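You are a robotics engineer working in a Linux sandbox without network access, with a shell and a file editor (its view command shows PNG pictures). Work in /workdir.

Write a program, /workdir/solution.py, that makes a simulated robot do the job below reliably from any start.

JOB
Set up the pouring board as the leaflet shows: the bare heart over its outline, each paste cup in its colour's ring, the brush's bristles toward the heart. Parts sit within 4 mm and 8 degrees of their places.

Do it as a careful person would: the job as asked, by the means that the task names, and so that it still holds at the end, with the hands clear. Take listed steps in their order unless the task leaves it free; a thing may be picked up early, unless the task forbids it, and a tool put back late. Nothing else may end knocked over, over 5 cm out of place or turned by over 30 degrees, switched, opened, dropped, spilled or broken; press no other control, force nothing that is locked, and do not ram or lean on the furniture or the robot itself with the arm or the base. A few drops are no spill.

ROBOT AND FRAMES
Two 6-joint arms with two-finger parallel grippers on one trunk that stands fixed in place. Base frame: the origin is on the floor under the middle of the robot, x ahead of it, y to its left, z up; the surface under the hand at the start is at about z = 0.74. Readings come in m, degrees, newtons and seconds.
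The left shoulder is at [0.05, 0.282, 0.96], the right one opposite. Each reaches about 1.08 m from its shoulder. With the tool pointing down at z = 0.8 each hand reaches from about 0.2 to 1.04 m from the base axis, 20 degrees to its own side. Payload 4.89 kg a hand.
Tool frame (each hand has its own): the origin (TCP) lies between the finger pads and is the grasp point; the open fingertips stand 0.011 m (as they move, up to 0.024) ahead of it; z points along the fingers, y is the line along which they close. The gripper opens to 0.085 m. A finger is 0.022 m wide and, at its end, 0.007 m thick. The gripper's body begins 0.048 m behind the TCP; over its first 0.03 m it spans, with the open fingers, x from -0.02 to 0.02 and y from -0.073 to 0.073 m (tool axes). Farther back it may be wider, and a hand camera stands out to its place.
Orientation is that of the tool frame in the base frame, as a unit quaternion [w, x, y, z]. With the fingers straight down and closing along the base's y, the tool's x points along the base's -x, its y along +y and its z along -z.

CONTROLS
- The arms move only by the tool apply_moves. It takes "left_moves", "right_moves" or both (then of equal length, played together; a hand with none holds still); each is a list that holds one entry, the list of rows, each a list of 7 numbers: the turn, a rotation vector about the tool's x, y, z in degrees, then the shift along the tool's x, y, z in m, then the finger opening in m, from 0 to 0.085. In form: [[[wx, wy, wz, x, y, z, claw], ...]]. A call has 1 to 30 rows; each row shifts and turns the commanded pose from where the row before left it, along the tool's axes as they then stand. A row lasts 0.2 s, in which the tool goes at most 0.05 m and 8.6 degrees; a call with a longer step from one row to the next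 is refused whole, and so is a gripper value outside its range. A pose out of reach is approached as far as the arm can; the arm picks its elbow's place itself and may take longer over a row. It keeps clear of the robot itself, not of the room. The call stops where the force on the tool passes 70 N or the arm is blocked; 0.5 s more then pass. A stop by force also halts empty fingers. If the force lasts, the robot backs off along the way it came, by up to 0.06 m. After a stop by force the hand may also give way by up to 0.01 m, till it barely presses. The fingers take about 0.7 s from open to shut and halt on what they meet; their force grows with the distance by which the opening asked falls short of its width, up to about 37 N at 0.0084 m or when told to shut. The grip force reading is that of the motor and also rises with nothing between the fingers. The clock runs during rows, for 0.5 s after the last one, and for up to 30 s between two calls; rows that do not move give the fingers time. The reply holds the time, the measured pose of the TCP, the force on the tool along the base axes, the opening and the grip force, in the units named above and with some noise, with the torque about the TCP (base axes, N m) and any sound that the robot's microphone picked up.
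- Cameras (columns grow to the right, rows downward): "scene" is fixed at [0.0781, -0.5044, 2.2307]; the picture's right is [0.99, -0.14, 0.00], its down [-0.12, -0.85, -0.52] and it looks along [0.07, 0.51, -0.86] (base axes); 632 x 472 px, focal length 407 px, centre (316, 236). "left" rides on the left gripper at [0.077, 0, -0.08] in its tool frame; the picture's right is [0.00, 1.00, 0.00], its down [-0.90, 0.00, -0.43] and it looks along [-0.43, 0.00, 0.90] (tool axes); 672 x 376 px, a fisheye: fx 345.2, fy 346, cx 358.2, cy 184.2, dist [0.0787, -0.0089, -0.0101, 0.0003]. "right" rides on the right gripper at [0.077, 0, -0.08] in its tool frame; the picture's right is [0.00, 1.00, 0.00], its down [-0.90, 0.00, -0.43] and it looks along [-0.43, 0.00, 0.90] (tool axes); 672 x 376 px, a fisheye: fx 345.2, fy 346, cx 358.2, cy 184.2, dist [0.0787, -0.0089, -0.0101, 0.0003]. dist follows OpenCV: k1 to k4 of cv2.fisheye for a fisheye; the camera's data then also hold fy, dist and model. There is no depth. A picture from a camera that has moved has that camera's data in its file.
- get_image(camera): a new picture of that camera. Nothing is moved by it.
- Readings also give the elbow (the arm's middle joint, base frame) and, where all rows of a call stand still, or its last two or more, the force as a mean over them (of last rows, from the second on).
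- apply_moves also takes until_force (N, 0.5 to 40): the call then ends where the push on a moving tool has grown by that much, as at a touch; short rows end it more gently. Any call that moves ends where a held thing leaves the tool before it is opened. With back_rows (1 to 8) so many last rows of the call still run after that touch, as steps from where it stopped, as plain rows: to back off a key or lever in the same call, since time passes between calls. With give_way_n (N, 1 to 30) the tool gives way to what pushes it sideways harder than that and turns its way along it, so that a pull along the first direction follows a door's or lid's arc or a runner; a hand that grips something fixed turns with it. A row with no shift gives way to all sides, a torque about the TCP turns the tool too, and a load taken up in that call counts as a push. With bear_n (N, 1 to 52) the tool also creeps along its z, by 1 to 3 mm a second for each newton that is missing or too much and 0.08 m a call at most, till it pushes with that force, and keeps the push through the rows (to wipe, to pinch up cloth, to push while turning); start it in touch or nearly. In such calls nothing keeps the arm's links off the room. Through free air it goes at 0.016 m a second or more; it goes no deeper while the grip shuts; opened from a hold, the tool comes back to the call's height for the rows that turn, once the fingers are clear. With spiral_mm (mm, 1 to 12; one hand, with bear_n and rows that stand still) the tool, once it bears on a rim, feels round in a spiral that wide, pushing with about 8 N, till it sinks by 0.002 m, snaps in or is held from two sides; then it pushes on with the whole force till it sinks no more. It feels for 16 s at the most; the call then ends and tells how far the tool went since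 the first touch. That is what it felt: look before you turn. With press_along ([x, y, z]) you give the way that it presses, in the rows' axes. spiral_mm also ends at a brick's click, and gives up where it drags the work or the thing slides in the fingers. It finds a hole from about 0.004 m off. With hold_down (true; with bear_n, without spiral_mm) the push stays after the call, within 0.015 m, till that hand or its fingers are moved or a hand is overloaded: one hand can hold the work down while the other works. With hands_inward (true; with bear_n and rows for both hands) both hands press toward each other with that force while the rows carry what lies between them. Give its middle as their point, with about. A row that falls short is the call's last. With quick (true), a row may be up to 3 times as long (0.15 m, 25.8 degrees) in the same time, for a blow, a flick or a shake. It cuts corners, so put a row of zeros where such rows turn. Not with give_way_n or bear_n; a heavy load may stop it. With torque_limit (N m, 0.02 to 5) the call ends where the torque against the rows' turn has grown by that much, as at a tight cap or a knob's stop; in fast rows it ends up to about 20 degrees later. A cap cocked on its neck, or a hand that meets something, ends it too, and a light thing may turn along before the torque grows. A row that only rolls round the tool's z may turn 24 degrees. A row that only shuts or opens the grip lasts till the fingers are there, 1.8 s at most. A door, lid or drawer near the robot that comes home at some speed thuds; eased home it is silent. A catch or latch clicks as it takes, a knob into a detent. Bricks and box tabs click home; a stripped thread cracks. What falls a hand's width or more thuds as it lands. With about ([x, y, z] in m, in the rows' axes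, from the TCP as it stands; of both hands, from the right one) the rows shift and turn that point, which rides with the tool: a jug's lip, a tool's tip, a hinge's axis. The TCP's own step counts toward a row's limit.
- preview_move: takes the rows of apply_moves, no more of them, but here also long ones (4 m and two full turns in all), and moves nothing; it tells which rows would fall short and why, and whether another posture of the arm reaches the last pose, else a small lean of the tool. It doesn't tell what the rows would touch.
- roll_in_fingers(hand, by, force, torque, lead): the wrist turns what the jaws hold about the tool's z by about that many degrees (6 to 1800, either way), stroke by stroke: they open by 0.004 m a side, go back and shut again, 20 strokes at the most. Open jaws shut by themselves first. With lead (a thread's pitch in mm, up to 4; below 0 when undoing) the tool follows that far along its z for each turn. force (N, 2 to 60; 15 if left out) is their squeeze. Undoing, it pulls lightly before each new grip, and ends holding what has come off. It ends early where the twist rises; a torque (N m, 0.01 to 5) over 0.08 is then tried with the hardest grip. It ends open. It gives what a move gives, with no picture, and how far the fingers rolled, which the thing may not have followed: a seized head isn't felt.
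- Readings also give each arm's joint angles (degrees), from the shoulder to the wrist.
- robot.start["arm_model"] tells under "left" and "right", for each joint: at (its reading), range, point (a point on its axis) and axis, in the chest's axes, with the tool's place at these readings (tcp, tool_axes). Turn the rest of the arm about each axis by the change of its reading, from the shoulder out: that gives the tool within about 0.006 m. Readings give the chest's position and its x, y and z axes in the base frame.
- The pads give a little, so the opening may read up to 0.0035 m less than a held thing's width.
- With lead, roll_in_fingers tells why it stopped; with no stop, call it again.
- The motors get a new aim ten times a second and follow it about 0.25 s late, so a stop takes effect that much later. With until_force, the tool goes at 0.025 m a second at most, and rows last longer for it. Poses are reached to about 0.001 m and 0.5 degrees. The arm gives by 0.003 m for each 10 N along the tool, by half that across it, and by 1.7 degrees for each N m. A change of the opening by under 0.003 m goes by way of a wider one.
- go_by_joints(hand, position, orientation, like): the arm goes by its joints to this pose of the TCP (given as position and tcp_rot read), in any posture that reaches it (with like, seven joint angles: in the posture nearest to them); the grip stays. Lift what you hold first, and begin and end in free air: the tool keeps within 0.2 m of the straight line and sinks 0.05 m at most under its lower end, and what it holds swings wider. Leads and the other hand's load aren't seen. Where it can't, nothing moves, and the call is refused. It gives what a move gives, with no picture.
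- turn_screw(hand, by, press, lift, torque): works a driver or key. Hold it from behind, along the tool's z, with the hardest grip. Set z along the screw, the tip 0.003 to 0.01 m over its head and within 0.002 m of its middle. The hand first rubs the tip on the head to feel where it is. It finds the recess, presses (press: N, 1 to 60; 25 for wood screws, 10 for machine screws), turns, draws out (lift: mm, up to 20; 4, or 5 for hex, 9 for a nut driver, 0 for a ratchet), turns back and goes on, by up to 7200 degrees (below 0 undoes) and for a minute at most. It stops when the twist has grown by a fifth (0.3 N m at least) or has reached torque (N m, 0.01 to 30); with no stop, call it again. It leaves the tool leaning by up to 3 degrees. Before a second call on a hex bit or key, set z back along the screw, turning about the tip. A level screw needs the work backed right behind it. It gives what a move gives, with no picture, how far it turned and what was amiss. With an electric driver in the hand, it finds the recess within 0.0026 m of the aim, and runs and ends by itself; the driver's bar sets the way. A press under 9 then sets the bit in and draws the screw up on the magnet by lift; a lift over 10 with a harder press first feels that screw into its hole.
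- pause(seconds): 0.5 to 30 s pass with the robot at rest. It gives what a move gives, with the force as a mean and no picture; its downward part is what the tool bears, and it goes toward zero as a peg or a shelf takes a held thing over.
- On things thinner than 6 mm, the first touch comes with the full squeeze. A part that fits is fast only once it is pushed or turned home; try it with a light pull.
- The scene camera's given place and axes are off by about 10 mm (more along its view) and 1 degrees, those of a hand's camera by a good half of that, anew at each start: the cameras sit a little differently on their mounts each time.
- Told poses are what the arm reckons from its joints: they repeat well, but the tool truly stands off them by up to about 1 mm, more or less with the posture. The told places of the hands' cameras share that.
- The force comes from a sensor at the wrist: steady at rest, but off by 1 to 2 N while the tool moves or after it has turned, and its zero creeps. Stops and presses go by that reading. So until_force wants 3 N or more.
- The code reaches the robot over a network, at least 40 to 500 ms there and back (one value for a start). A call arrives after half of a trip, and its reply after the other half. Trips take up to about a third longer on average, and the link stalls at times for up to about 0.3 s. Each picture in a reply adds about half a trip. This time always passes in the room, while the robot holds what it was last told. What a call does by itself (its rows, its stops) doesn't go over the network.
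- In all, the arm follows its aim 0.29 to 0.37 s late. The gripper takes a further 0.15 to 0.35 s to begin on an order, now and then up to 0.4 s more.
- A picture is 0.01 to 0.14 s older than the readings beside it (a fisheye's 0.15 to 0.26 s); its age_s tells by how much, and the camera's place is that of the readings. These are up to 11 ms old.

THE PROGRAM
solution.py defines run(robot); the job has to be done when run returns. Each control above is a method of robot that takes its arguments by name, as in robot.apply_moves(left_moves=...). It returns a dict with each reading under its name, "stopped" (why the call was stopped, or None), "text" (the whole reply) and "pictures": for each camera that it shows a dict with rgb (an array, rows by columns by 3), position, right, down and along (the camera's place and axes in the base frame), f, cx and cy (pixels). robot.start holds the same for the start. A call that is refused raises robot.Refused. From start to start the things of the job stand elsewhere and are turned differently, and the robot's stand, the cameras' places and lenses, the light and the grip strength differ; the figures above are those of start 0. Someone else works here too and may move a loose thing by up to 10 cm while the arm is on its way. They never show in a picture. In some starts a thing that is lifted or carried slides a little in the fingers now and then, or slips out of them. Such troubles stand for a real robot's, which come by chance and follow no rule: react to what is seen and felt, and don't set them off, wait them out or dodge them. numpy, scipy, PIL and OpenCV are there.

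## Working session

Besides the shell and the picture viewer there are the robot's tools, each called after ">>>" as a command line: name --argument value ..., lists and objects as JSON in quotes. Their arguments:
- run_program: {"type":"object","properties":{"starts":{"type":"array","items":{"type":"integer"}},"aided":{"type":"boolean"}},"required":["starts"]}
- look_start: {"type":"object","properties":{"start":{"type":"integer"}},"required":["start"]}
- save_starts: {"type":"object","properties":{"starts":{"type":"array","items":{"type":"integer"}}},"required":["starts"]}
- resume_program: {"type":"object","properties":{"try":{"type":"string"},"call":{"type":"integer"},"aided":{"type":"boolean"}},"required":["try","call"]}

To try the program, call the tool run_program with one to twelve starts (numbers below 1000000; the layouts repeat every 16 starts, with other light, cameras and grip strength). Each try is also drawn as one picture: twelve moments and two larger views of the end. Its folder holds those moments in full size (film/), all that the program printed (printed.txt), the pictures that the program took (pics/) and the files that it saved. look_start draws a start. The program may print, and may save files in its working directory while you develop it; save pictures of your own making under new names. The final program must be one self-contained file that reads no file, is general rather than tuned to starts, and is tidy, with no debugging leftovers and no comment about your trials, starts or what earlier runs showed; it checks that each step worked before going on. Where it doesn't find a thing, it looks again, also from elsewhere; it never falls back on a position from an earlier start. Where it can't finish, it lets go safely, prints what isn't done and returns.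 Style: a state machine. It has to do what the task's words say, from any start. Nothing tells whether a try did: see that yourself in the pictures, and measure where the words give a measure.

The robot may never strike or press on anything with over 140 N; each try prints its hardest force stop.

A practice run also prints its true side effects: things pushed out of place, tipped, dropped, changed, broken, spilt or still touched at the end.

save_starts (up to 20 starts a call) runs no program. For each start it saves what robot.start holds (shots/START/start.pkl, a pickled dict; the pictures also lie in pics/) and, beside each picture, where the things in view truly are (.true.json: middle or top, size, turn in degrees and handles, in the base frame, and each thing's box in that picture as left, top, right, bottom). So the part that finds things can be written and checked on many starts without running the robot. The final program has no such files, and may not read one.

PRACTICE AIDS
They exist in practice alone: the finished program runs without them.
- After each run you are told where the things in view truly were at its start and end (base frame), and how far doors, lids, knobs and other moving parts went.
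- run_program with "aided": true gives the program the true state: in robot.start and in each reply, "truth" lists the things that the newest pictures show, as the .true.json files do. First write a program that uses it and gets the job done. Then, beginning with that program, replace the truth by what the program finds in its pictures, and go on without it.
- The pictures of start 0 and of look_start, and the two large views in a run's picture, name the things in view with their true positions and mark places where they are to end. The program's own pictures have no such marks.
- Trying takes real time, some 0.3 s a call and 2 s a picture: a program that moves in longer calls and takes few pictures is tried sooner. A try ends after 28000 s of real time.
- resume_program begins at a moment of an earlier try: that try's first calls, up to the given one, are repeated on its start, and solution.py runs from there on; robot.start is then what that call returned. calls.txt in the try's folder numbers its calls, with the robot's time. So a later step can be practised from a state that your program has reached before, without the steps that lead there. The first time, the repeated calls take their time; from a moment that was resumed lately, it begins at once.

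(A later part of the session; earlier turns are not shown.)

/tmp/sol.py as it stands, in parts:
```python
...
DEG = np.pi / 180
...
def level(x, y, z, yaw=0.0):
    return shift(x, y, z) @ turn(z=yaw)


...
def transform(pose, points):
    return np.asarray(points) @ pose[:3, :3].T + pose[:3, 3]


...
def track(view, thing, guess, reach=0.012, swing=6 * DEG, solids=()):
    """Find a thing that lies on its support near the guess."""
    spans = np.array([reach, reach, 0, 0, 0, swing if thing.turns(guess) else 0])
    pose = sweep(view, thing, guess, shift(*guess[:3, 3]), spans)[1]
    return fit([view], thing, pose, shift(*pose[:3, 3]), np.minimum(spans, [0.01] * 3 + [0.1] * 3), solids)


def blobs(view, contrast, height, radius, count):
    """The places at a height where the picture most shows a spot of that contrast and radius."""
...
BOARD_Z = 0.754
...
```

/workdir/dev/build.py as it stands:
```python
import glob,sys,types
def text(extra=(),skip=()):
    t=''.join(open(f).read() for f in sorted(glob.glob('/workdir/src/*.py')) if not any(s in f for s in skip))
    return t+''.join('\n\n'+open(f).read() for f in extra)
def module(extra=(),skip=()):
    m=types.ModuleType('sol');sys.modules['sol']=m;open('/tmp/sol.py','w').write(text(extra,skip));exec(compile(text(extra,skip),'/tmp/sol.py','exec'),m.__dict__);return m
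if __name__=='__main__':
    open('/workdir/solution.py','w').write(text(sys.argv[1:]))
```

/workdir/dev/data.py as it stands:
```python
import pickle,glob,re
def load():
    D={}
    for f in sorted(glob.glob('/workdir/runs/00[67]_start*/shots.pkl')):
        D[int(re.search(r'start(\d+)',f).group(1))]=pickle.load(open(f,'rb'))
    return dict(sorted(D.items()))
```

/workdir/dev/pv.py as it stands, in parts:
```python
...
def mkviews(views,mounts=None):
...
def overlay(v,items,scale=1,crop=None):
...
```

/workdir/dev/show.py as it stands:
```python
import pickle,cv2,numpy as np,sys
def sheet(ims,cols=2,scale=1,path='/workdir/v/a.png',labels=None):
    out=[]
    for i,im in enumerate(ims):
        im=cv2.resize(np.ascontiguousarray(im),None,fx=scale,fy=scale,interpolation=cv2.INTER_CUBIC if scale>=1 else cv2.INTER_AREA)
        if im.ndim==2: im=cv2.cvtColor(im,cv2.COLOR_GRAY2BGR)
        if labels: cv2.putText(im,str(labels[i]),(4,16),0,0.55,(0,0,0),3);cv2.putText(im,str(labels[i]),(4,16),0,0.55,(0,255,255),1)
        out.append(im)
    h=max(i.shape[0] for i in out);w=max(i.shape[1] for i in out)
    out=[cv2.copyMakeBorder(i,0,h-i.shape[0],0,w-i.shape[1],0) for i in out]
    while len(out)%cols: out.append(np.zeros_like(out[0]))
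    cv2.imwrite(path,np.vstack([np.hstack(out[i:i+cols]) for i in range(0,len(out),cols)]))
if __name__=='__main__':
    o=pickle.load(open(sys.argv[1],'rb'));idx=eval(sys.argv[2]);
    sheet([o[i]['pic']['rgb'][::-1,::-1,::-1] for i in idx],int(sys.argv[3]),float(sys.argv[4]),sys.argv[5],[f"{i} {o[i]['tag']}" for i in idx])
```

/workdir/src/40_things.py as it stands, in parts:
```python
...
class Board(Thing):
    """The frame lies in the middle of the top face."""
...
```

```bash
cd /workdir && cat dev/hx.py dev/aided1.py dev/plan0.py
```

```text
import pickle
def run(robot):
    LOG=open('log.txt','w')
    def log(*a): print(*a,file=LOG,flush=True)
    h=Hand(robot,'left');R=Hand(robot,'right')
    def truth():
        r=robot.get_image(camera='scene')['truth']
        if not any('plywood' in t['name'] for t in r): r=r+robot.get_image(camera='left')['truth']
        t=[t for t in r if 'plywood' in t['name']][0];return t,[t['centre'] for t in r if 'riser' in t['name']]
    B=level(0.73,0.109,BOARD_Z,-91*DEG);board=Board('b');board.pose=B
    risers=[Riser('r') for _ in DISCS]
    for r,d in zip(risers,DISCS): r.pose=B@shift(*d)
    rest=Rest('rest');rest.pose=level(0.757,0.405,0.74,-96*DEG)
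    holder=Holder('h');holder.pose=level(0.54,0.404,0.74,-101*DEG);stick=Stick('s');stick.pose=holder.pose@Holder.STICK
    heart=Heart('h',risers+[rest]);start=level(0.752,0.404,0.7755,-88*DEG);heart.pose=start;goal=B@shift(*HEART_PLACE,0.0435)
    sol=[Convex(np.eye(4),[((0,0,0.74),UP)])]+[s for o in [board,rest,holder,stick]+risers for s in o.solids()]
    def travel(T,balls,sol):
        for P,lw in route(h,h.pose,T,1,balls,sol):
            if np.abs(P-h.pose).max()>0.002 or lw: h.go(P,lw)
    R.go(raised(R.pose,0.15));R.go(pointing((0.42,-0.52,1.08)))
    S=0.028
    def jams(pose,grip,tilt,entry):
        flat=pose@grip;top=level(*flat[:3,3]+0.0035*UP,np.arctan2(flat[1,2],flat[0,2]))@shift(x=0.0242)
        tops=np.vstack([t.top() for t in heart.bearers if apart(t.pose,pose)<0.1]);arm=transform(inverse(top),tops)[:,0].max()
        out=[]
        for k in np.linspace(0,1,7):
            th=k*tilt;de=(1-k)*entry;g=S*np.sin(de)+0.007*np.cos(de)
            out.append((top@shift(arm,0,-0.007)@turn(y=th)@shift(-arm,0,0.007)@turn(y=de)@shift(z=0.0035-g/2)@inverse(top)@flat,g))
        return out
    def rel(t,X): return ((np.array(t['centre'])-X[:3,3])@X[:3,:3]*1000).round(1),round(wrap(t['yaw']*DEG-yaw_of(X))/DEG,1),t['tilt']
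    G=heart.grips();nrm=np.array([np.degrees(np.arctan2(-g[1,2],-g[0,2])) for g,_ in G])
    for n,(t1,e1),(t2,e2),dst,cmd in TESTS:
        dst={'goal':goal,'start':start}[dst]
        for k in np.argsort(abs(nrm-n))[:2]:
            grip=G[k][0]@shift(z=S-0.0242)
            a=jams(heart.pose,grip,t1*DEG,e1*DEG);b=jams(dst,grip,t2*DEG,e2*DEG)
            if solve_arm('left',np.array([p for p,_ in a+b]),1)[1].all(): break
        else: log('unreachable',n);continue
        h.grip(a[0][1]+0.01);out=a[0][0]@shift(z=-0.036)
        travel(raised(out,0.08),gripper_balls(h.opening),sol+heart.solids());h.go(out,pace=.5);h.go(a[0][0],pace=.3)
        f0=h.force;h.grip(0.0 if cmd else a[0][1]-0.004);g1=h.gap;f1=h.force-f0
        h.play([(p,0.0) for p,_ in spread(a,0.006)[1:]+a[-1:]]);g2=h.gap
        h.go(raised(a[-1][0],0.03),pace=.4)
        t,_=truth();X=h.pose@inverse(grip);r=rel(t,X)
        log('take',n,t1,e1,'jam',round(a[0][1],4),g1,f1.round(1),g2,h.gap,h.reply['left_finger_force'],r)
        if h.gap<0.003: heart.pose=level(*t['centre'],t['yaw']*DEG);continue
        Y=X@level(r[0][0]/1000,r[0][1]/1000,0,r[1]*DEG);g=inverse(Y)@h.pose
        b=jams(dst,g,t2*DEG,e2*DEG)
        travel(raised(b[-1][0],0.03),np.vstack([gripper_balls(0.007),load_balls(heart,g)]),sol)
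        t,_=truth();r=rel(t,h.pose@inverse(g))
        h.go(b[-1][0],pace=.3);f0=h.force
        h.play([(p,0.0) for p,_ in spread(b[::-1],0.004)[1:]+b[:1]]);g1=h.gap;f1=h.force-f0
        t,_=truth();r1=rel(t,dst)
        h.grip(b[0][1]+0.01);out=b[0][0]@shift(z=-0.036);h.go(out,pace=.3);h.go(raised(out,0.1))
        t,rs=truth()
        log('  leave',t2,e2,'inhand',r,'jam',round(b[0][1],4),g1,f1.round(1),'squeezed',r1,'FINAL',rel(t,dst),[round(1000*min(np.linalg.norm(np.array(c[:2])-q.pose[:2,3]) for q in risers),1) for c in rs])
        heart.pose=level(*t['centre'],t['yaw']*DEG)
TESTS=[(-120,(22,30),(22,30),'goal',1),(-120,(22,36),(22,36),'goal',1),(-120,(22,30),(22,30),'start',1),(-146,(22,42),(22,30),'goal',1),(-157,(22,42),(22,42),'goal',1),(-157,(22,36),(16,24),'goal',1),(-34,(22,30),(22,30),'goal',1),(-90,(28,36),(28,36),'goal',1),(-60,(28,42),(28,42),'goal',1)]
import pickle
OUT=[]
def run(robot):
    try: main(robot)
    finally: pickle.dump(OUT,open('shots.pkl','wb'))
def main(robot):
    L,R=Hand(robot,'left'),Hand(robot,'right');hands=[L,R]
    def shot(h,tag):
        r=robot.get_image(camera=h.side);OUT.append(dict(tag=tag,side=h.side,pose=h.pose,gap=h.gap,pic=r['pictures'][h.side],truth=r.get('truth')));return r['truth']
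    def err(h,T):
        E=T[:3,3]-h.pose[:3,3];return f"{(E*1000).round(1)} {np.linalg.norm(rotvec(inverse(T)@h.pose))/DEG:.2f}"
    tr={}
    park=lambda h:pointing((0.42,0.52*h.sign,1.08))
    for h,v in ((R,[(0.42,-0.22),(0.78,-0.22)]),(L,[(0.42,0.15),(0.76,0.15),(0.76,0.48),(0.42,0.48)])):
        for x,y in v:
            h.go(pointing((x,y,1.08),0,-8*DEG))
            for t in shot(h,'survey'):
                if 'size' in t: tr[(t['name'],tuple(t['centre']))]=t
        h.go(park(h))
    things=list(tr.values())
    g=lambda n:[t for t in things if n in t['name']]
    def mk(cls,n,t,z):
        o=cls(n);o.pose=level(*t['centre'][:2],z,t['yaw']*DEG);o.true=t['name'];return o
    board=mk(Board,'board',g('pouring board')[0],BOARD_Z);B=board.pose
    heart=mk(lambda n:Heart(n,[]),'heart',g('plywood')[0],0.7755);rest=mk(Rest,'rest',g('board rest')[0],0.74)
    holder=mk(Holder,'holder',g('brush holder')[0],0.74);lf=mk(Leaflet,'leaflet',g('leaflet')[0],0.74);lf.pose=lf.pose@shift(y=-0.0965)
    brush=mk(Brush,'brush',g('dabbing')[0],0.768);stick=mk(Stick,'stick',g('stick')[0],0.752);stick.pose[:3,:3]=holder.pose[:3,:3]
    jobs=[(mk(Riser,'riser',t,0.74),B@shift(*d)) for t,d in zip(g('riser'),DISCS)]
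    heart.bearers=[rest]+[p for p,_ in jobs];jobs+=[(heart,B@shift(*HEART_PLACE,0.0435))]
    jobs+=[(mk(PasteCup,c,g(c+' paste')[0],0.74),B@shift(*RINGS[c])) for c in('silver','gold','red')]
    jobs+=[(mk(Dropper,'dropper',g('dropper')[0],0.74),B@shift(*RINGS['blue'])),(brush,B@shift(*BRUSH_PLACE,0.016)),(stick,B@shift(*STICK_PLACE))]
    pz=heart.pose[1,3]+0.15
    fixed=[Convex(np.eye(4),[((0,0,0.74),UP)]),Convex(np.eye(4),[((0,0,0.766),UP),((0,pz,0),(0,-1,0))])]
    def solids(but=None): return fixed+[x for o in [board,rest,holder,lf]+[p for p,_ in jobs] if o is not but for x in o.solids()]
    def truth(part,tr):
        c=[t for t in tr if t['name']==part.true]
        return min(c,key=lambda t:np.linalg.norm(np.array(t['centre'][:2])-part.pose[:2,3])) if c else None
    def travel(h,T,wrist,balls,sol,pace=1):
        if wrist!=h.wrist:
            for hd in (0,30,-30,60,-60):
                via=pointing((0.62,0.4*h.sign,1.15),hd*DEG,75*DEG)@turn(z=np.pi/2*np.sign((T if wrist<0 else h.pose)[:3,1]@-UP))
                if solve_arm(h.side,via[None],1)[1][0] and solve_arm(h.side,via[None],-1)[1][0]: break
            travel(h,via,h.wrist,balls,sol);h.flip(via,wrist);print('flip',h.reply['stopped'],h.joints/DEG)
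        legs=route(h,h.pose,T,wrist,balls,sol)
        if legs is None: raise Trouble('no route')
        for P,lw in legs:
            if np.abs(P-h.pose).max()<0.002 and not lw: continue
            s=h.go(P,lw,pace)
            if s: print('STOP',s,h.pose[:3,3],h.gap,h.reply['text'][-200:]);return s
    for part,goal in jobs:
        sol=solids(part);ways=[(w,h) for h in hands for w in transfers(h,part,part.pose,goal,sol)[:10]]
        for (c,grip,a,b),h in sorted(ways,key=lambda x:x[0][0]):
            held=np.vstack([gripper_balls(part.width),load_balls(part,grip)])
            if route(h,raised(a.grasp,part.lift),raised(b.grasp,part.lift),a.wrist,held,sol): break
        else: print('NO PLAN',part.name);continue
        o=R if h is L else L
        if apart(o.pose,park(o))>0.02: travel(o,park(o),1,gripper_balls(o.opening),solids())
        h.grip(a.steps[0][1])
        travel(h,a.hover,a.wrist,gripper_balls(h.opening),solids())
        t=truth(part,shot(h,'hover '+part.name))
        if t:
            d=np.array(t['centre'][:2])-part.pose[:2,3]
            if np.abs(d).max()>0.002:
                print('MOVED',part.name,d,t['yaw']);part.pose[:2,3]+=d
                c,grip,a,b=transfers(h,part,part.pose,goal,sol)[0];travel(h,a.hover,a.wrist,gripper_balls(h.opening),solids())
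        h.go(a.steps[1][0],pace=0.5)
        if len(a.steps)>2:
            shot(o,'other');s=h.play(spread(a.steps[1:],0.006)[1:]+[a.steps[-1]]);print('entry',s,h.force)
        e1=err(h,a.grasp)
        h.grip(max(0,part.width-0.009));g0=h.gap;f0=h.force
        h.go(raised(a.grasp,part.lift),pace=0.4)
        t=truth(part,shot(h,'held '+part.name))
        if part is heart and t:
            X=h.pose@inverse(grip);d=np.array(t['centre'])-X[:3,3];print('inhand',(d@X[:3,:3]*1000).round(1),round(t['yaw']-yaw_of(X)/DEG,1),t['tilt'],round(np.arccos(X[2,2])/DEG,1),'pitches',[round(np.arcsin(-P[2,2])/DEG) for P in (a.hover,a.grasp,b.grasp,b.hover)])
        print(part.name,h.side[0],'t',h.reply['time_s'],'lean',round(np.degrees(np.arcsin(-grip[2,0]))),'w',a.wrist,e1,'gap',g0,h.gap,h.reply[h.side+'_finger_force'],f0,h.force,t and (t['centre'],t['yaw'],t['tilt']))
        travel(h,raised(b.grasp,part.lift),b.wrist,held,sol,0.8)
        t=truth(part,shot(h,'over '+part.name))
        if t and part is heart:
            X=h.pose@inverse(grip);d=np.array(t['centre'])-X[:3,3];print('inhand',(d@X[:3,:3]*1000).round(1),round(t['yaw']-yaw_of(X)/DEG,1),t['tilt'],round(np.arccos(X[2,2])/DEG,1))
        s=h.go(raised(b.grasp,0.016),pace=0.4)
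        if part is heart: s=h.go(b.grasp,pace=0.2)
        else: s=h.play([(p,h.opening) for p in between(h.pose,raised(b.grasp,-0.003),0.002)],until_force=3)
        print('   down',s and s[:17],err(h,b.grasp),h.force,h.gap)
        if part is heart:
            h.grip(0.013);s=h.play(spread(b.steps[:0:-1],0.006)[1:]);print('exit',s,h.force)
        else: h.grip(part.release)
        h.go(b.hover,pace=0.5);part.pose=goal
        t=truth(part,shot(h,'placed '+part.name))
        if t: print('   off',((np.array(t['centre'])-goal[:3,3])*1000).round(),round(t['yaw']-yaw_of(goal)/DEG),t['tilt'])
    for h in hands: travel(h,park(h),1,gripper_balls(h.opening),solids())
import build,time,sys
from data import *
globals().update(build.module().__dict__)
D=load()
class FH:
    def __init__(s,side): s.side=side;s.joints=np.radians([4,12,92,104,90,4]);s.shoulder=SHOULDER*[1,1 if side=='left' else -1,1]
def world(things):
    g=lambda n:[t for t in things if n in t['name']]
    def mk(cls,n,t,z):
        o=cls(n);o.pose=level(*t['centre'][:2],z,t['yaw']*DEG);return o
    board=mk(Board,'board',g('pouring board')[0],BOARD_Z);B=board.pose
    heart=mk(lambda n:Heart(n,[]),'heart',g('plywood')[0],0.7755);rest=mk(Rest,'rest',g('board rest')[0],0.74)
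    holder=mk(Holder,'holder',g('brush holder')[0],0.74);lf=mk(Leaflet,'leaflet',g('leaflet')[0],0.74);lf.pose=lf.pose@shift(y=-0.0965)
    brush=Brush('brush');brush.pose=holder.pose@Holder.BRUSH;stick=Stick('stick');stick.pose=holder.pose@Holder.STICK
    jobs=[(mk(Riser,'riser',t,0.74),B@shift(*d)) for t,d in zip(g('riser'),DISCS)]
    heart.bearers=[rest]+[p for p,_ in jobs];jobs+=[(heart,B@shift(*HEART_PLACE,0.0435))]
    jobs+=[(mk(PasteCup,c,g(c+' paste')[0],0.74),B@shift(*RINGS[c])) for c in('silver','gold','red')]
    jobs+=[(mk(Dropper,'dropper',g('dropper')[0],0.74),B@shift(*RINGS['blue'])),(brush,B@shift(*BRUSH_PLACE,0.016)),(stick,B@shift(*STICK_PLACE))]
    pz=heart.pose[1,3]+0.15
    fixed=[Convex(np.eye(4),[((0,0,0.74),UP)]),Convex(np.eye(4),[((0,0,0.766),UP),((0,pz,0),(0,-1,0))])]
    return [board,rest,holder,lf],jobs,fixed
if 'plan0' in sys.argv[0]:
  for s,d in D.items():
    st,jobs,fixed=world(d['things']);t0=time.time();out=[]
    for part,goal in jobs:
        solids=fixed+[x for o in st+[p for p,_ in jobs if p is not part] for x in o.solids()]
        best=[]
        for h in (FH('left'),FH('right')):
            w=transfers(h,part,part.pose,goal,solids)
            for k,(c,grip,a,b) in enumerate(w[:10]):
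                r=route(h,raised(a.grasp,part.lift),raised(b.grasp,part.lift),a.wrist,np.vstack([gripper_balls(part.width),load_balls(part,grip)]),solids)
                if r: best.append((c,h.side,grip,a,b,k));break
        if not best: out.append(part.name[:3]+':NONE')
        else:
            c,side,grip,a,b,k=min(best,key=lambda x:x[0])
            if part.name=='heart': out.append(f"HEART:{side[0]}{c:.1f} w{a.wrist} n{np.degrees(np.arctan2(-grip[1,2],-grip[0,2])):.0f} p{np.degrees(np.arcsin(-a.hover[2,2])):.0f},{np.degrees(np.arcsin(-b.hover[2,2])):.0f} k{k}")
            else: out.append(f"{part.name[:3]}:{side[0]}{np.degrees(np.arcsin(-grip[2,0])):.0f}/{c:.1f}")
        part.pose=goal
    print(s,' '.join(out),f'{time.time()-t0:.0f}s')
```

```bash
cd /workdir && cat dev/c1.py dev/data.py dev/pv.py dev/collect.py dev/build.py; cat shots/0/*.true.json 2>/dev/null | head -c 100; ls shots shots/0
```

```text
from pv import *
D=load();CAL={}
for s,d in D.items():
    hands,V=mkviews(d['views']);t=[t for t in d['things'] if t['name']=='pouring board'][0];T=level(*t['centre'][:2],BOARD_Z,t['yaw']*DEG)
    b=Board('b');t0=time.time();S=[x for v in V[:6] for x in discover(v,b,shift(z=BOARD_Z))];t1=time.time()
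    o=[f"{apart(x.pose,T)*1000:.0f}/{x.support:.2f}/{x.seen:.2f}" for x in S]
    if not S: print(s,'NONE');continue
    b.pose=max(S,key=lambda x:x.support*x.seen).pose
    sup=calibrate([v for v in V if v.tag=='board'],b,[h.mount for h in hands.values()])
    print(s,o,f'{t1-t0:.1f}s {time.time()-t1:.1f}s',((b.pose-T)[:2,3]*1000).round(1),round(wrap(yaw_of(b.pose)-yaw_of(T))/DEG,2),np.round(sup,2))
    CAL[s]=({n:h.mount for n,h in hands.items()},b.pose)
pickle.dump(CAL,open('cal.pkl','wb'))
import pickle,glob,re
def load():
    D={}
    for f in sorted(glob.glob('/workdir/runs/00[67]_start*/shots.pkl')):
        D[int(re.search(r'start(\d+)',f).group(1))]=pickle.load(open(f,'rb'))
    return dict(sorted(D.items()))
import build,time,sys,pickle
from data import load
from show import sheet
globals().update(build.module().__dict__)
np.set_printoptions(precision=3,suppress=True,linewidth=170)
class FH:
    def __init__(s,side): s.side=side;s.mount=np.zeros(6)
def mkviews(views,mounts=None):
    hands={n:FH(n) for n in('left','right')};out=[]
    if mounts:
        for n in hands: hands[n].mount[:]=mounts[n]
    for o in views:
        h=hands[o['side']]
        if 'read' in o:
            r=o['read'];q=r[h.side+'_tcp_rot'];h.pose=shift(*r[h.side+'_position']);h.pose[:3,:3]=Rotation.from_quat([*q[1:],q[0]]).as_matrix();h.gap=r[h.side+'_finger_gap']
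        else: h.pose,h.gap=o['pose'],o['gap']
        v=View(o['pic'],h);v.rgb=o['pic']['rgb'];v.tag=o['tag'];v.side=h.side;v.truth=o.get('truth');out.append(v)
    return hands,out
def overlay(v,items,scale=1,crop=None):
    im=cv2.resize(np.ascontiguousarray(v.rgb[:,:,::-1]),None,fx=scale,fy=scale,interpolation=cv2.INTER_CUBIC)
    for th,pose in items:
        e=edges_in(v,th,pose);u=(v.project(e[:,:3])+.5)*scale-.5
        for p,w in zip(u,e[:,10]): cv2.circle(im,(int(p[0]*16),int(p[1]*16)),14,(0,255,0) if w>0.4 else (255,0,255),-1,cv2.LINE_AA,4)
    if crop:
        c=np.clip(u.mean(0),crop//2,np.array(im.shape[1::-1])-crop//2).astype(int);im=im[c[1]-crop//2:c[1]+crop//2,c[0]-crop//2:c[0]+crop//2]
    return im[::-1,::-1]
import pickle
OUT=[]
class H:
    def __init__(s,robot,n):
        s.r=robot;s.n=n;s.last=robot.start;s.gap=0.085
    def pose(s):
        T=np.eye(4);q=s.last[s.n+'_tcp_rot'];T[:3,:3]=Rotation.from_quat([*q[1:],q[0]]).as_matrix();T[:3,3]=s.last[s.n+'_position'];return T
    def go(s,T,still=1,step=0.045,**k):
        cur=s.pose();path=between(cur,T,step)
        j,ok,_=solve_arm(s.n,path,1)
        if not ok.all() or abs(np.diff(j,axis=0)).max(initial=0)>1: return False
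        rows=[]
        for P in path:
            D=inverse(cur)@P;cur=P;rows.append([*map(float,rotvec(D)/DEG),*map(float,D[:3,3]),s.gap])
        rows+=[[0.]*6+[s.gap]]*still
        for i in range(0,len(rows),30): s.last=s.r.apply_moves(**{s.n+'_moves':[rows[i:i+30]]},**k)
        E=inverse(T)@s.pose();jj=np.delete(s.last[s.n+'_joint angles'],2)
        0 and print(s.n,len(rows),(E[:3,3]*1000).round(1),(rotvec(E)/DEG).round(2),s.last['stopped'],(jj-j[-1]/DEG).round(1))
        return True
    def shot(s,tag=''):
        r=s.r.get_image(camera=s.n);OUT.append(dict(tag=tag,side=s.n,read={k:v for k,v in s.last.items() if k!='pictures'},pic=r['pictures'][s.n],truth=r.get('truth')))
    def viewpose(s,target,dist,yaw,pitch):
        T=pointing((0,0,0),yaw*DEG,(pitch-25.5)*DEG);R=T[:3,:3]
        T[:3,3]=np.array(target)-R@np.array([-0.43,0,0.903])*dist-R@np.array([0.077,0,-0.08]);return T
def run(robot):
    L=H(robot,'left');R=H(robot,'right')
    for h,v in ((R,[(0.42,-0.22,-8),(0.78,-0.22,-8),(0.42,-0.5,0)]),(L,[(0.42,0.15,-8),(0.76,0.15,-8),(0.76,0.48,-8),(0.42,0.48,-8)])):
        for x,y,l in v:
            h.go(pointing((x,y,1.08),0,l*DEG))
            if l: h.shot('survey')
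    tr={}
    for o in OUT:
        for t in o['truth']:
            if 'size' in t: tr[(t['name'],tuple(t['centre']))]=t
    things=list(tr.values());b=[t for t in things if t['name']=='pouring board'][0];bc=np.r_[b['centre'][:2],0.754]
    for h,az,park in ((L,0,(0.42,0.55,1.08)),(R,25,(0.42,-0.5,1.08))):
        az=np.arctan2(bc[1]-(0.3 if h is L else -0.3),bc[0]-0.06)/DEG
        for yaw in (0,-50,50,110,-110):
            for pitch,back in ((15,0),(30,0),(30,0.06),(45,0),(45,0.06),(30,0.12),(45,0.12)):
                T=h.viewpose(bc-back*np.array([np.cos(az*DEG),np.sin(az*DEG),0]),0.29,yaw+az,pitch)
                if solve_arm(h.n,T[None],1)[1][0]:
                    if h.go(T): h.shot('board')
                    break
        for t in things:
            c=np.array(t['centre']);n=t['name']
            if not any(k in n for k in('cup','dropper','plywood','dabbing')) or (c[1]>0.05)!=(h is L): continue
            az=np.arctan2(c[1]-(0.3 if h is L else -0.3),c[0]-0.06)/DEG
            for pitch in (20,35,50,60):
                T=h.viewpose(c,0.2 if 'cup' in n else 0.24,az,pitch)
                if solve_arm(h.n,T[None],1)[1][0]:
                    up=h.pose();up[2,3]=max(up[2,3],0.93);h.go(up,0);up=T.copy();up[2,3]=max(up[2,3],0.93);h.go(up,0)
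                    if h.go(T): h.shot(n)
                    break
        up=h.pose();up[2,3]=0.97;h.go(up,0);h.go(pointing(park))
    pickle.dump(dict(views=OUT,things=things),open('shots.pkl','wb'))
import glob,sys,types
def text(extra=(),skip=()):
    t=''.join(open(f).read() for f in sorted(glob.glob('/workdir/src/*.py')) if not any(s in f for s in skip))
    return t+''.join('\n\n'+open(f).read() for f in extra)
def module(extra=(),skip=()):
    m=types.ModuleType('sol');sys.modules['sol']=m;open('/tmp/sol.py','w').write(text(extra,skip));exec(compile(text(extra,skip),'/tmp/sol.py','exec'),m.__dict__);return m
if __name__=='__main__':
    open('/workdir/solution.py','w').write(text(sys.argv[1:]))
shots:
0
1
10
11
12
13
14
15
2
3
4
5
6
7
8
9

shots/0:
pics
start.pkl
```

View /workdir/start0/pics/000_left.png

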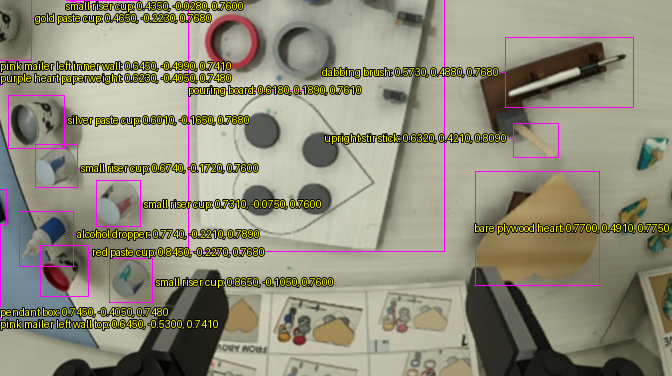

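```bash
cd /workdir/dev && cat show.py && cat > t1.py <<'E'
from pv import *
D=load()
s=int(sys.argv[1]);d=D[s]
hands,V=mkviews(d['views']);t=[t for t in d['things'] if t['name']=='pouring board'][0];T=level(*t['centre'][:2],BOARD_Z,t['yaw']*DEG)
b=Board('b')
sheet([overlay(v,[(b,T)]) for v in V[:6]],'../v/a.png',2)
for v in V[:6]:
    point, radius, contrast, count = b.mark
    t0=time.time();bl=blobs(v,contrast,BOARD_Z+0.01,radius,count);t1=time.time()
    print(v.side,np.linalg.norm(bl-transform(T,point),axis=1).round(3),round(t1-t0,2))
    x=track(v,b,T,0.02,4*DEG);print('  ',x.support,x.seen,time.time()-t1)
for t in d['things']: print(t)
E
python t1.py 0
```

```text
import pickle,cv2,numpy as np,sys
def sheet(ims,cols=2,scale=1,path='/workdir/v/a.png',labels=None):
    out=[]
    for i,im in enumerate(ims):
        im=cv2.resize(np.ascontiguousarray(im),None,fx=scale,fy=scale,interpolation=cv2.INTER_CUBIC if scale>=1 else cv2.INTER_AREA)
        if im.ndim==2: im=cv2.cvtColor(im,cv2.COLOR_GRAY2BGR)
        if labels: cv2.putText(im,str(labels[i]),(4,16),0,0.55,(0,0,0),3);cv2.putText(im,str(labels[i]),(4,16),0,0.55,(0,255,255),1)
        out.append(im)
    h=max(i.shape[0] for i in out);w=max(i.shape[1] for i in out)
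    out=[cv2.copyMakeBorder(i,0,h-i.shape[0],0,w-i.shape[1],0) for i in out]
    while len(out)%cols: out.append(np.zeros_like(out[0]))
    cv2.imwrite(path,np.vstack([np.hstack(out[i:i+cols]) for i in range(0,len(out),cols)]))
if __name__=='__main__':
    o=pickle.load(open(sys.argv[1],'rb'));idx=eval(sys.argv[2]);
    sheet([o[i]['pic']['rgb'][::-1,::-1,::-1] for i in idx],int(sys.argv[3]),float(sys.argv[4]),sys.argv[5],[f"{i} {o[i]['tag']}" for i in idx])Traceback (most recent call last):
  File "/workdir/dev/t1.py", line 6, in <module>
    sheet([overlay(v,[(b,T)]) for v in V[:6]],'../v/a.png',2)
    ~~~~~^^^^^^^^^^^^^^^^^^^^^^^^^^^^^^^^^^^^^^^^^^^^^^^^^^^^
  File "/workdir/dev/show.py", line 11, in sheet
    while len(out)%cols: out.append(np.zeros_like(out[0]))
          ~~~~~~~~^~~~~
TypeError: unsupported operand type(s) for %: 'int' and 'str'
```

```bash
cd /workdir/dev && sed -i "s/,'..\/v\/a.png',2)/,2)/" t1.py && python t1.py 0 | cut -c1-220
```

```text
right [0.597 0.358 0.425 0.463] 0.0
   0.7715641567591581 0.8209459459459459 0.02016758918762207
right [0.601 0.525 0.72  0.433] 0.0
   0.8493951276572619 0.4358108108108108 0.019502639770507812
left [0.408 0.207 0.242 0.288] 0.0
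   0.8627543346766674 1.0 0.025106191635131836
left [0.568 0.449 0.288 0.467] 0.0
   0.9629645074363591 0.43243243243243246 0.028584957122802734
left [0.79  0.092 0.909 0.459] 0.0
   0.9234852238610096 0.5236486486486487 0.025020360946655273
left [0.331 0.376 0.302 0.095] 0.0
   0.8379432927797259 0.6891891891891891 0.025275468826293945
{'name': 'pouring board', 'centre': [0.618, 0.189, 0.761], 'size': [0.34, 0.23, 0.042], 'yaw': 170.0, 'tilt': 0, 'foot_top_z': [0.74, 0.782]}
{'name': 'small riser cup', 'centre': [0.731, -0.075, 0.76], 'size': [0.052, 0.052, 0.04], 'yaw': 154.0, 'tilt': 0, 'foot_top_z': [0.74, 0.78]}
{'name': 'small riser cup', 'centre': [0.674, -0.172, 0.76], 'size': [0.052, 0.052, 0.04], 'yaw': -7.0, 'tilt': 0, 'foot_top_z': [0.74, 0.78]}
{'name': 'small riser cup', 'centre': [0.435, -0.028, 0.76], 'size': [0.052, 0.052, 0.04], 'yaw': 86.0, 'tilt': 0, 'foot_top_z': [0.74, 0.78]}
{'name': 'small riser cup', 'centre': [0.865, -0.105, 0.76], 'size': [0.052, 0.052, 0.04], 'yaw': -49.0, 'tilt': 0, 'foot_top_z': [0.74, 0.78]}
{'name': 'bare plywood heart', 'centre': [0.77, 0.491, 0.775], 'size': [0.179, 0.164, 0.007], 'yaw': -90.0, 'tilt': 0, 'foot_top_z': [0.772, 0.779]}
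{'name': 'red paste cup', 'centre': [0.845, -0.227, 0.768], 'size': [0.055, 0.055, 0.057], 'yaw': 6.0, 'tilt': 0, 'foot_top_z': [0.74, 0.797]}
{'name': 'gold paste cup', 'centre': [0.465, -0.223, 0.768], 'size': [0.055, 0.055, 0.057], 'yaw': -94.0, 'tilt': 0, 'foot_top_z': [0.74, 0.797]}
{'name': 'silver paste cup', 'centre': [0.601, -0.165, 0.768], 'size': [0.055, 0.055, 0.057], 'yaw': 91.0, 'tilt': 0, 'foot_top_z': [0.74, 0.797]}
{'name': 'alcohol dropper', 'centre': [0.774, -0.221, 0.789], 'size': [0.033, 0.033, 0.098], 'yaw': 43.0, 'tilt': 0, 'foot_top_z': [0.74, 0.838]}
{'name': 'dabbing brush', 'centre': [0.573, 0.488, 0.768], 'size': [0.16, 0.007, 0.008], 'yaw': -69.0, 'tilt': 18, 'foot_top_z': [0.763, 0.772]}
{'name': 'upright stir stick', 'centre': [0.632, 0.421, 0.809], 'size': [0.01, 0.002, 0.114], 'yaw': -69.0, 'tilt': 2, 'foot_top_z': [0.752, 0.866]}
{'name': 'brush holder', 'centre': [0.592, 0.474, 0.76], 'size': [0.16, 0.064, 0.04], 'yaw': -69.0, 'tilt': 0, 'foot_top_z': [0.74, 0.78]}
{'name': 'board rest', 'centre': [0.775, 0.491, 0.756], 'size': [0.09, 0.08, 0.032], 'yaw': -98.0, 'tilt': 0, 'foot_top_z': [0.74, 0.772]}
{'name': 'pouring leaflet', 'centre': [0.971, 0.197, 0.873], 'size': [0.42, 0.193, 0.265], 'yaw': -88.0, 'tilt': 0, 'foot_top_z': [0.74, 1.005]}
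{'name': 'purple heart paperweight', 'centre': [0.623, -0.405, 0.748], 'size': [0.055, 0.05, 0.016], 'yaw': -80.0, 'tilt': 0, 'foot_top_z': [0.74, 0.756]}
{'name': 'pendant box', 'centre': [0.745, -0.405, 0.748], 'size': [0.045, 0.055, 0.016], 'yaw': -97.0, 'tilt': 0, 'foot_top_z': [0.74, 0.756]}
{'name': 'puzzle piece', 'centre': [0.776, 0.667, 0.752], 'size': [0.049, 0.065, 0.024], 'yaw': -95.0, 'tilt': 0, 'foot_top_z': [0.74, 0.764]}
```

View /workdir/v/a.png

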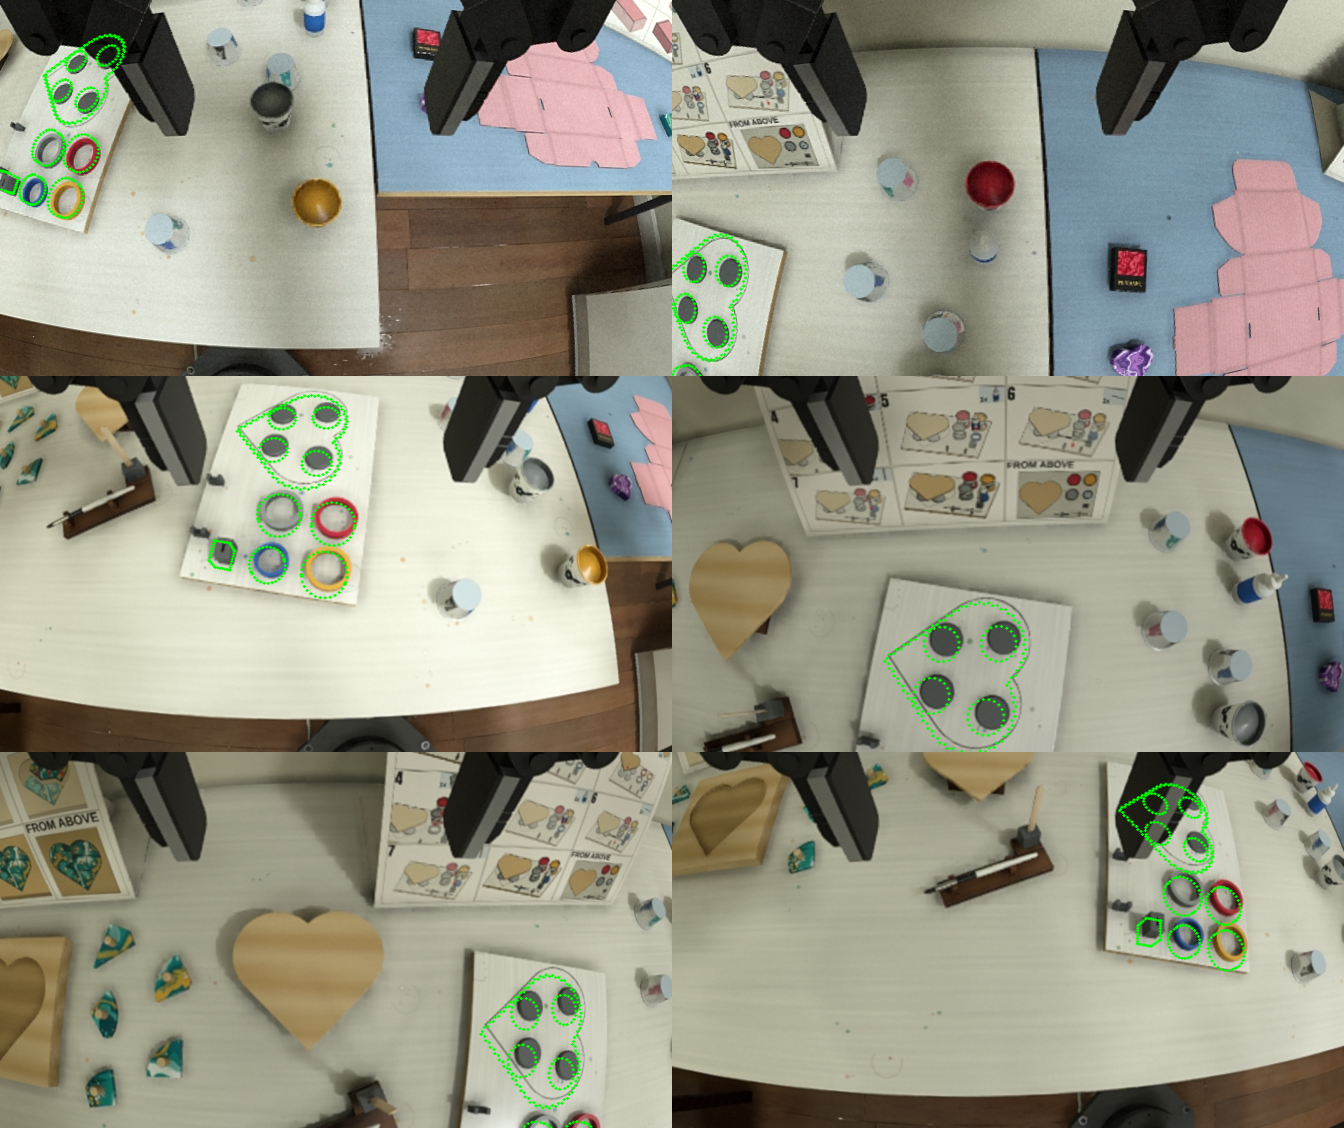

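```bash
cd /workdir/dev && python - <<'E'
import pickle
o=pickle.load(open('../runs/009_start22/shots.pkl','rb'))
print([(i,x['tag']) for i,x in enumerate(o)])
from show import sheet
idx=[i for i,x in enumerate(o) if x['tag'] in('hover silver','held silver','over silver','hover dropper','over dropper','hover brush','over brush','hover stick','over stick','placed stick')]+[6,8]
sheet([o[i]['pic']['rgb'][::-1,::-1,::-1] for i in idx],3,0.9,labels=[o[i]['tag'] for i in idx])
E
```

```text
[(0, 'survey'), (1, 'survey'), (2, 'survey'), (3, 'survey'), (4, 'survey'), (5, 'survey'), (6, 'hover riser'), (7, 'held riser'), (8, 'over riser'), (9, 'placed riser'), (10, 'hover riser'), (11, 'held riser'), (12, 'over riser'), (13, 'placed riser'), (14, 'hover riser'), (15, 'held riser'), (16, 'over riser'), (17, 'placed riser'), (18, 'hover riser'), (19, 'held riser'), (20, 'over riser'), (21, 'placed riser'), (22, 'hover heart'), (23, 'other'), (24, 'held heart'), (25, 'over heart'), (26, 'placed heart'), (27, 'hover silver'), (28, 'held silver'), (29, 'over silver'), (30, 'placed silver'), (31, 'hover gold'), (32, 'held gold'), (33, 'over gold'), (34, 'placed gold'), (35, 'hover red'), (36, 'held red'), (37, 'over red'), (38, 'placed red'), (39, 'hover dropper'), (40, 'held dropper'), (41, 'over dropper'), (42, 'placed dropper'), (43, 'hover brush'), (44, 'held brush'), (45, 'over brush'), (46, 'placed brush'), (47, 'hover stick'), (48, 'held stick'), (49, 'over stick'), (50, 'placed stick')]
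```

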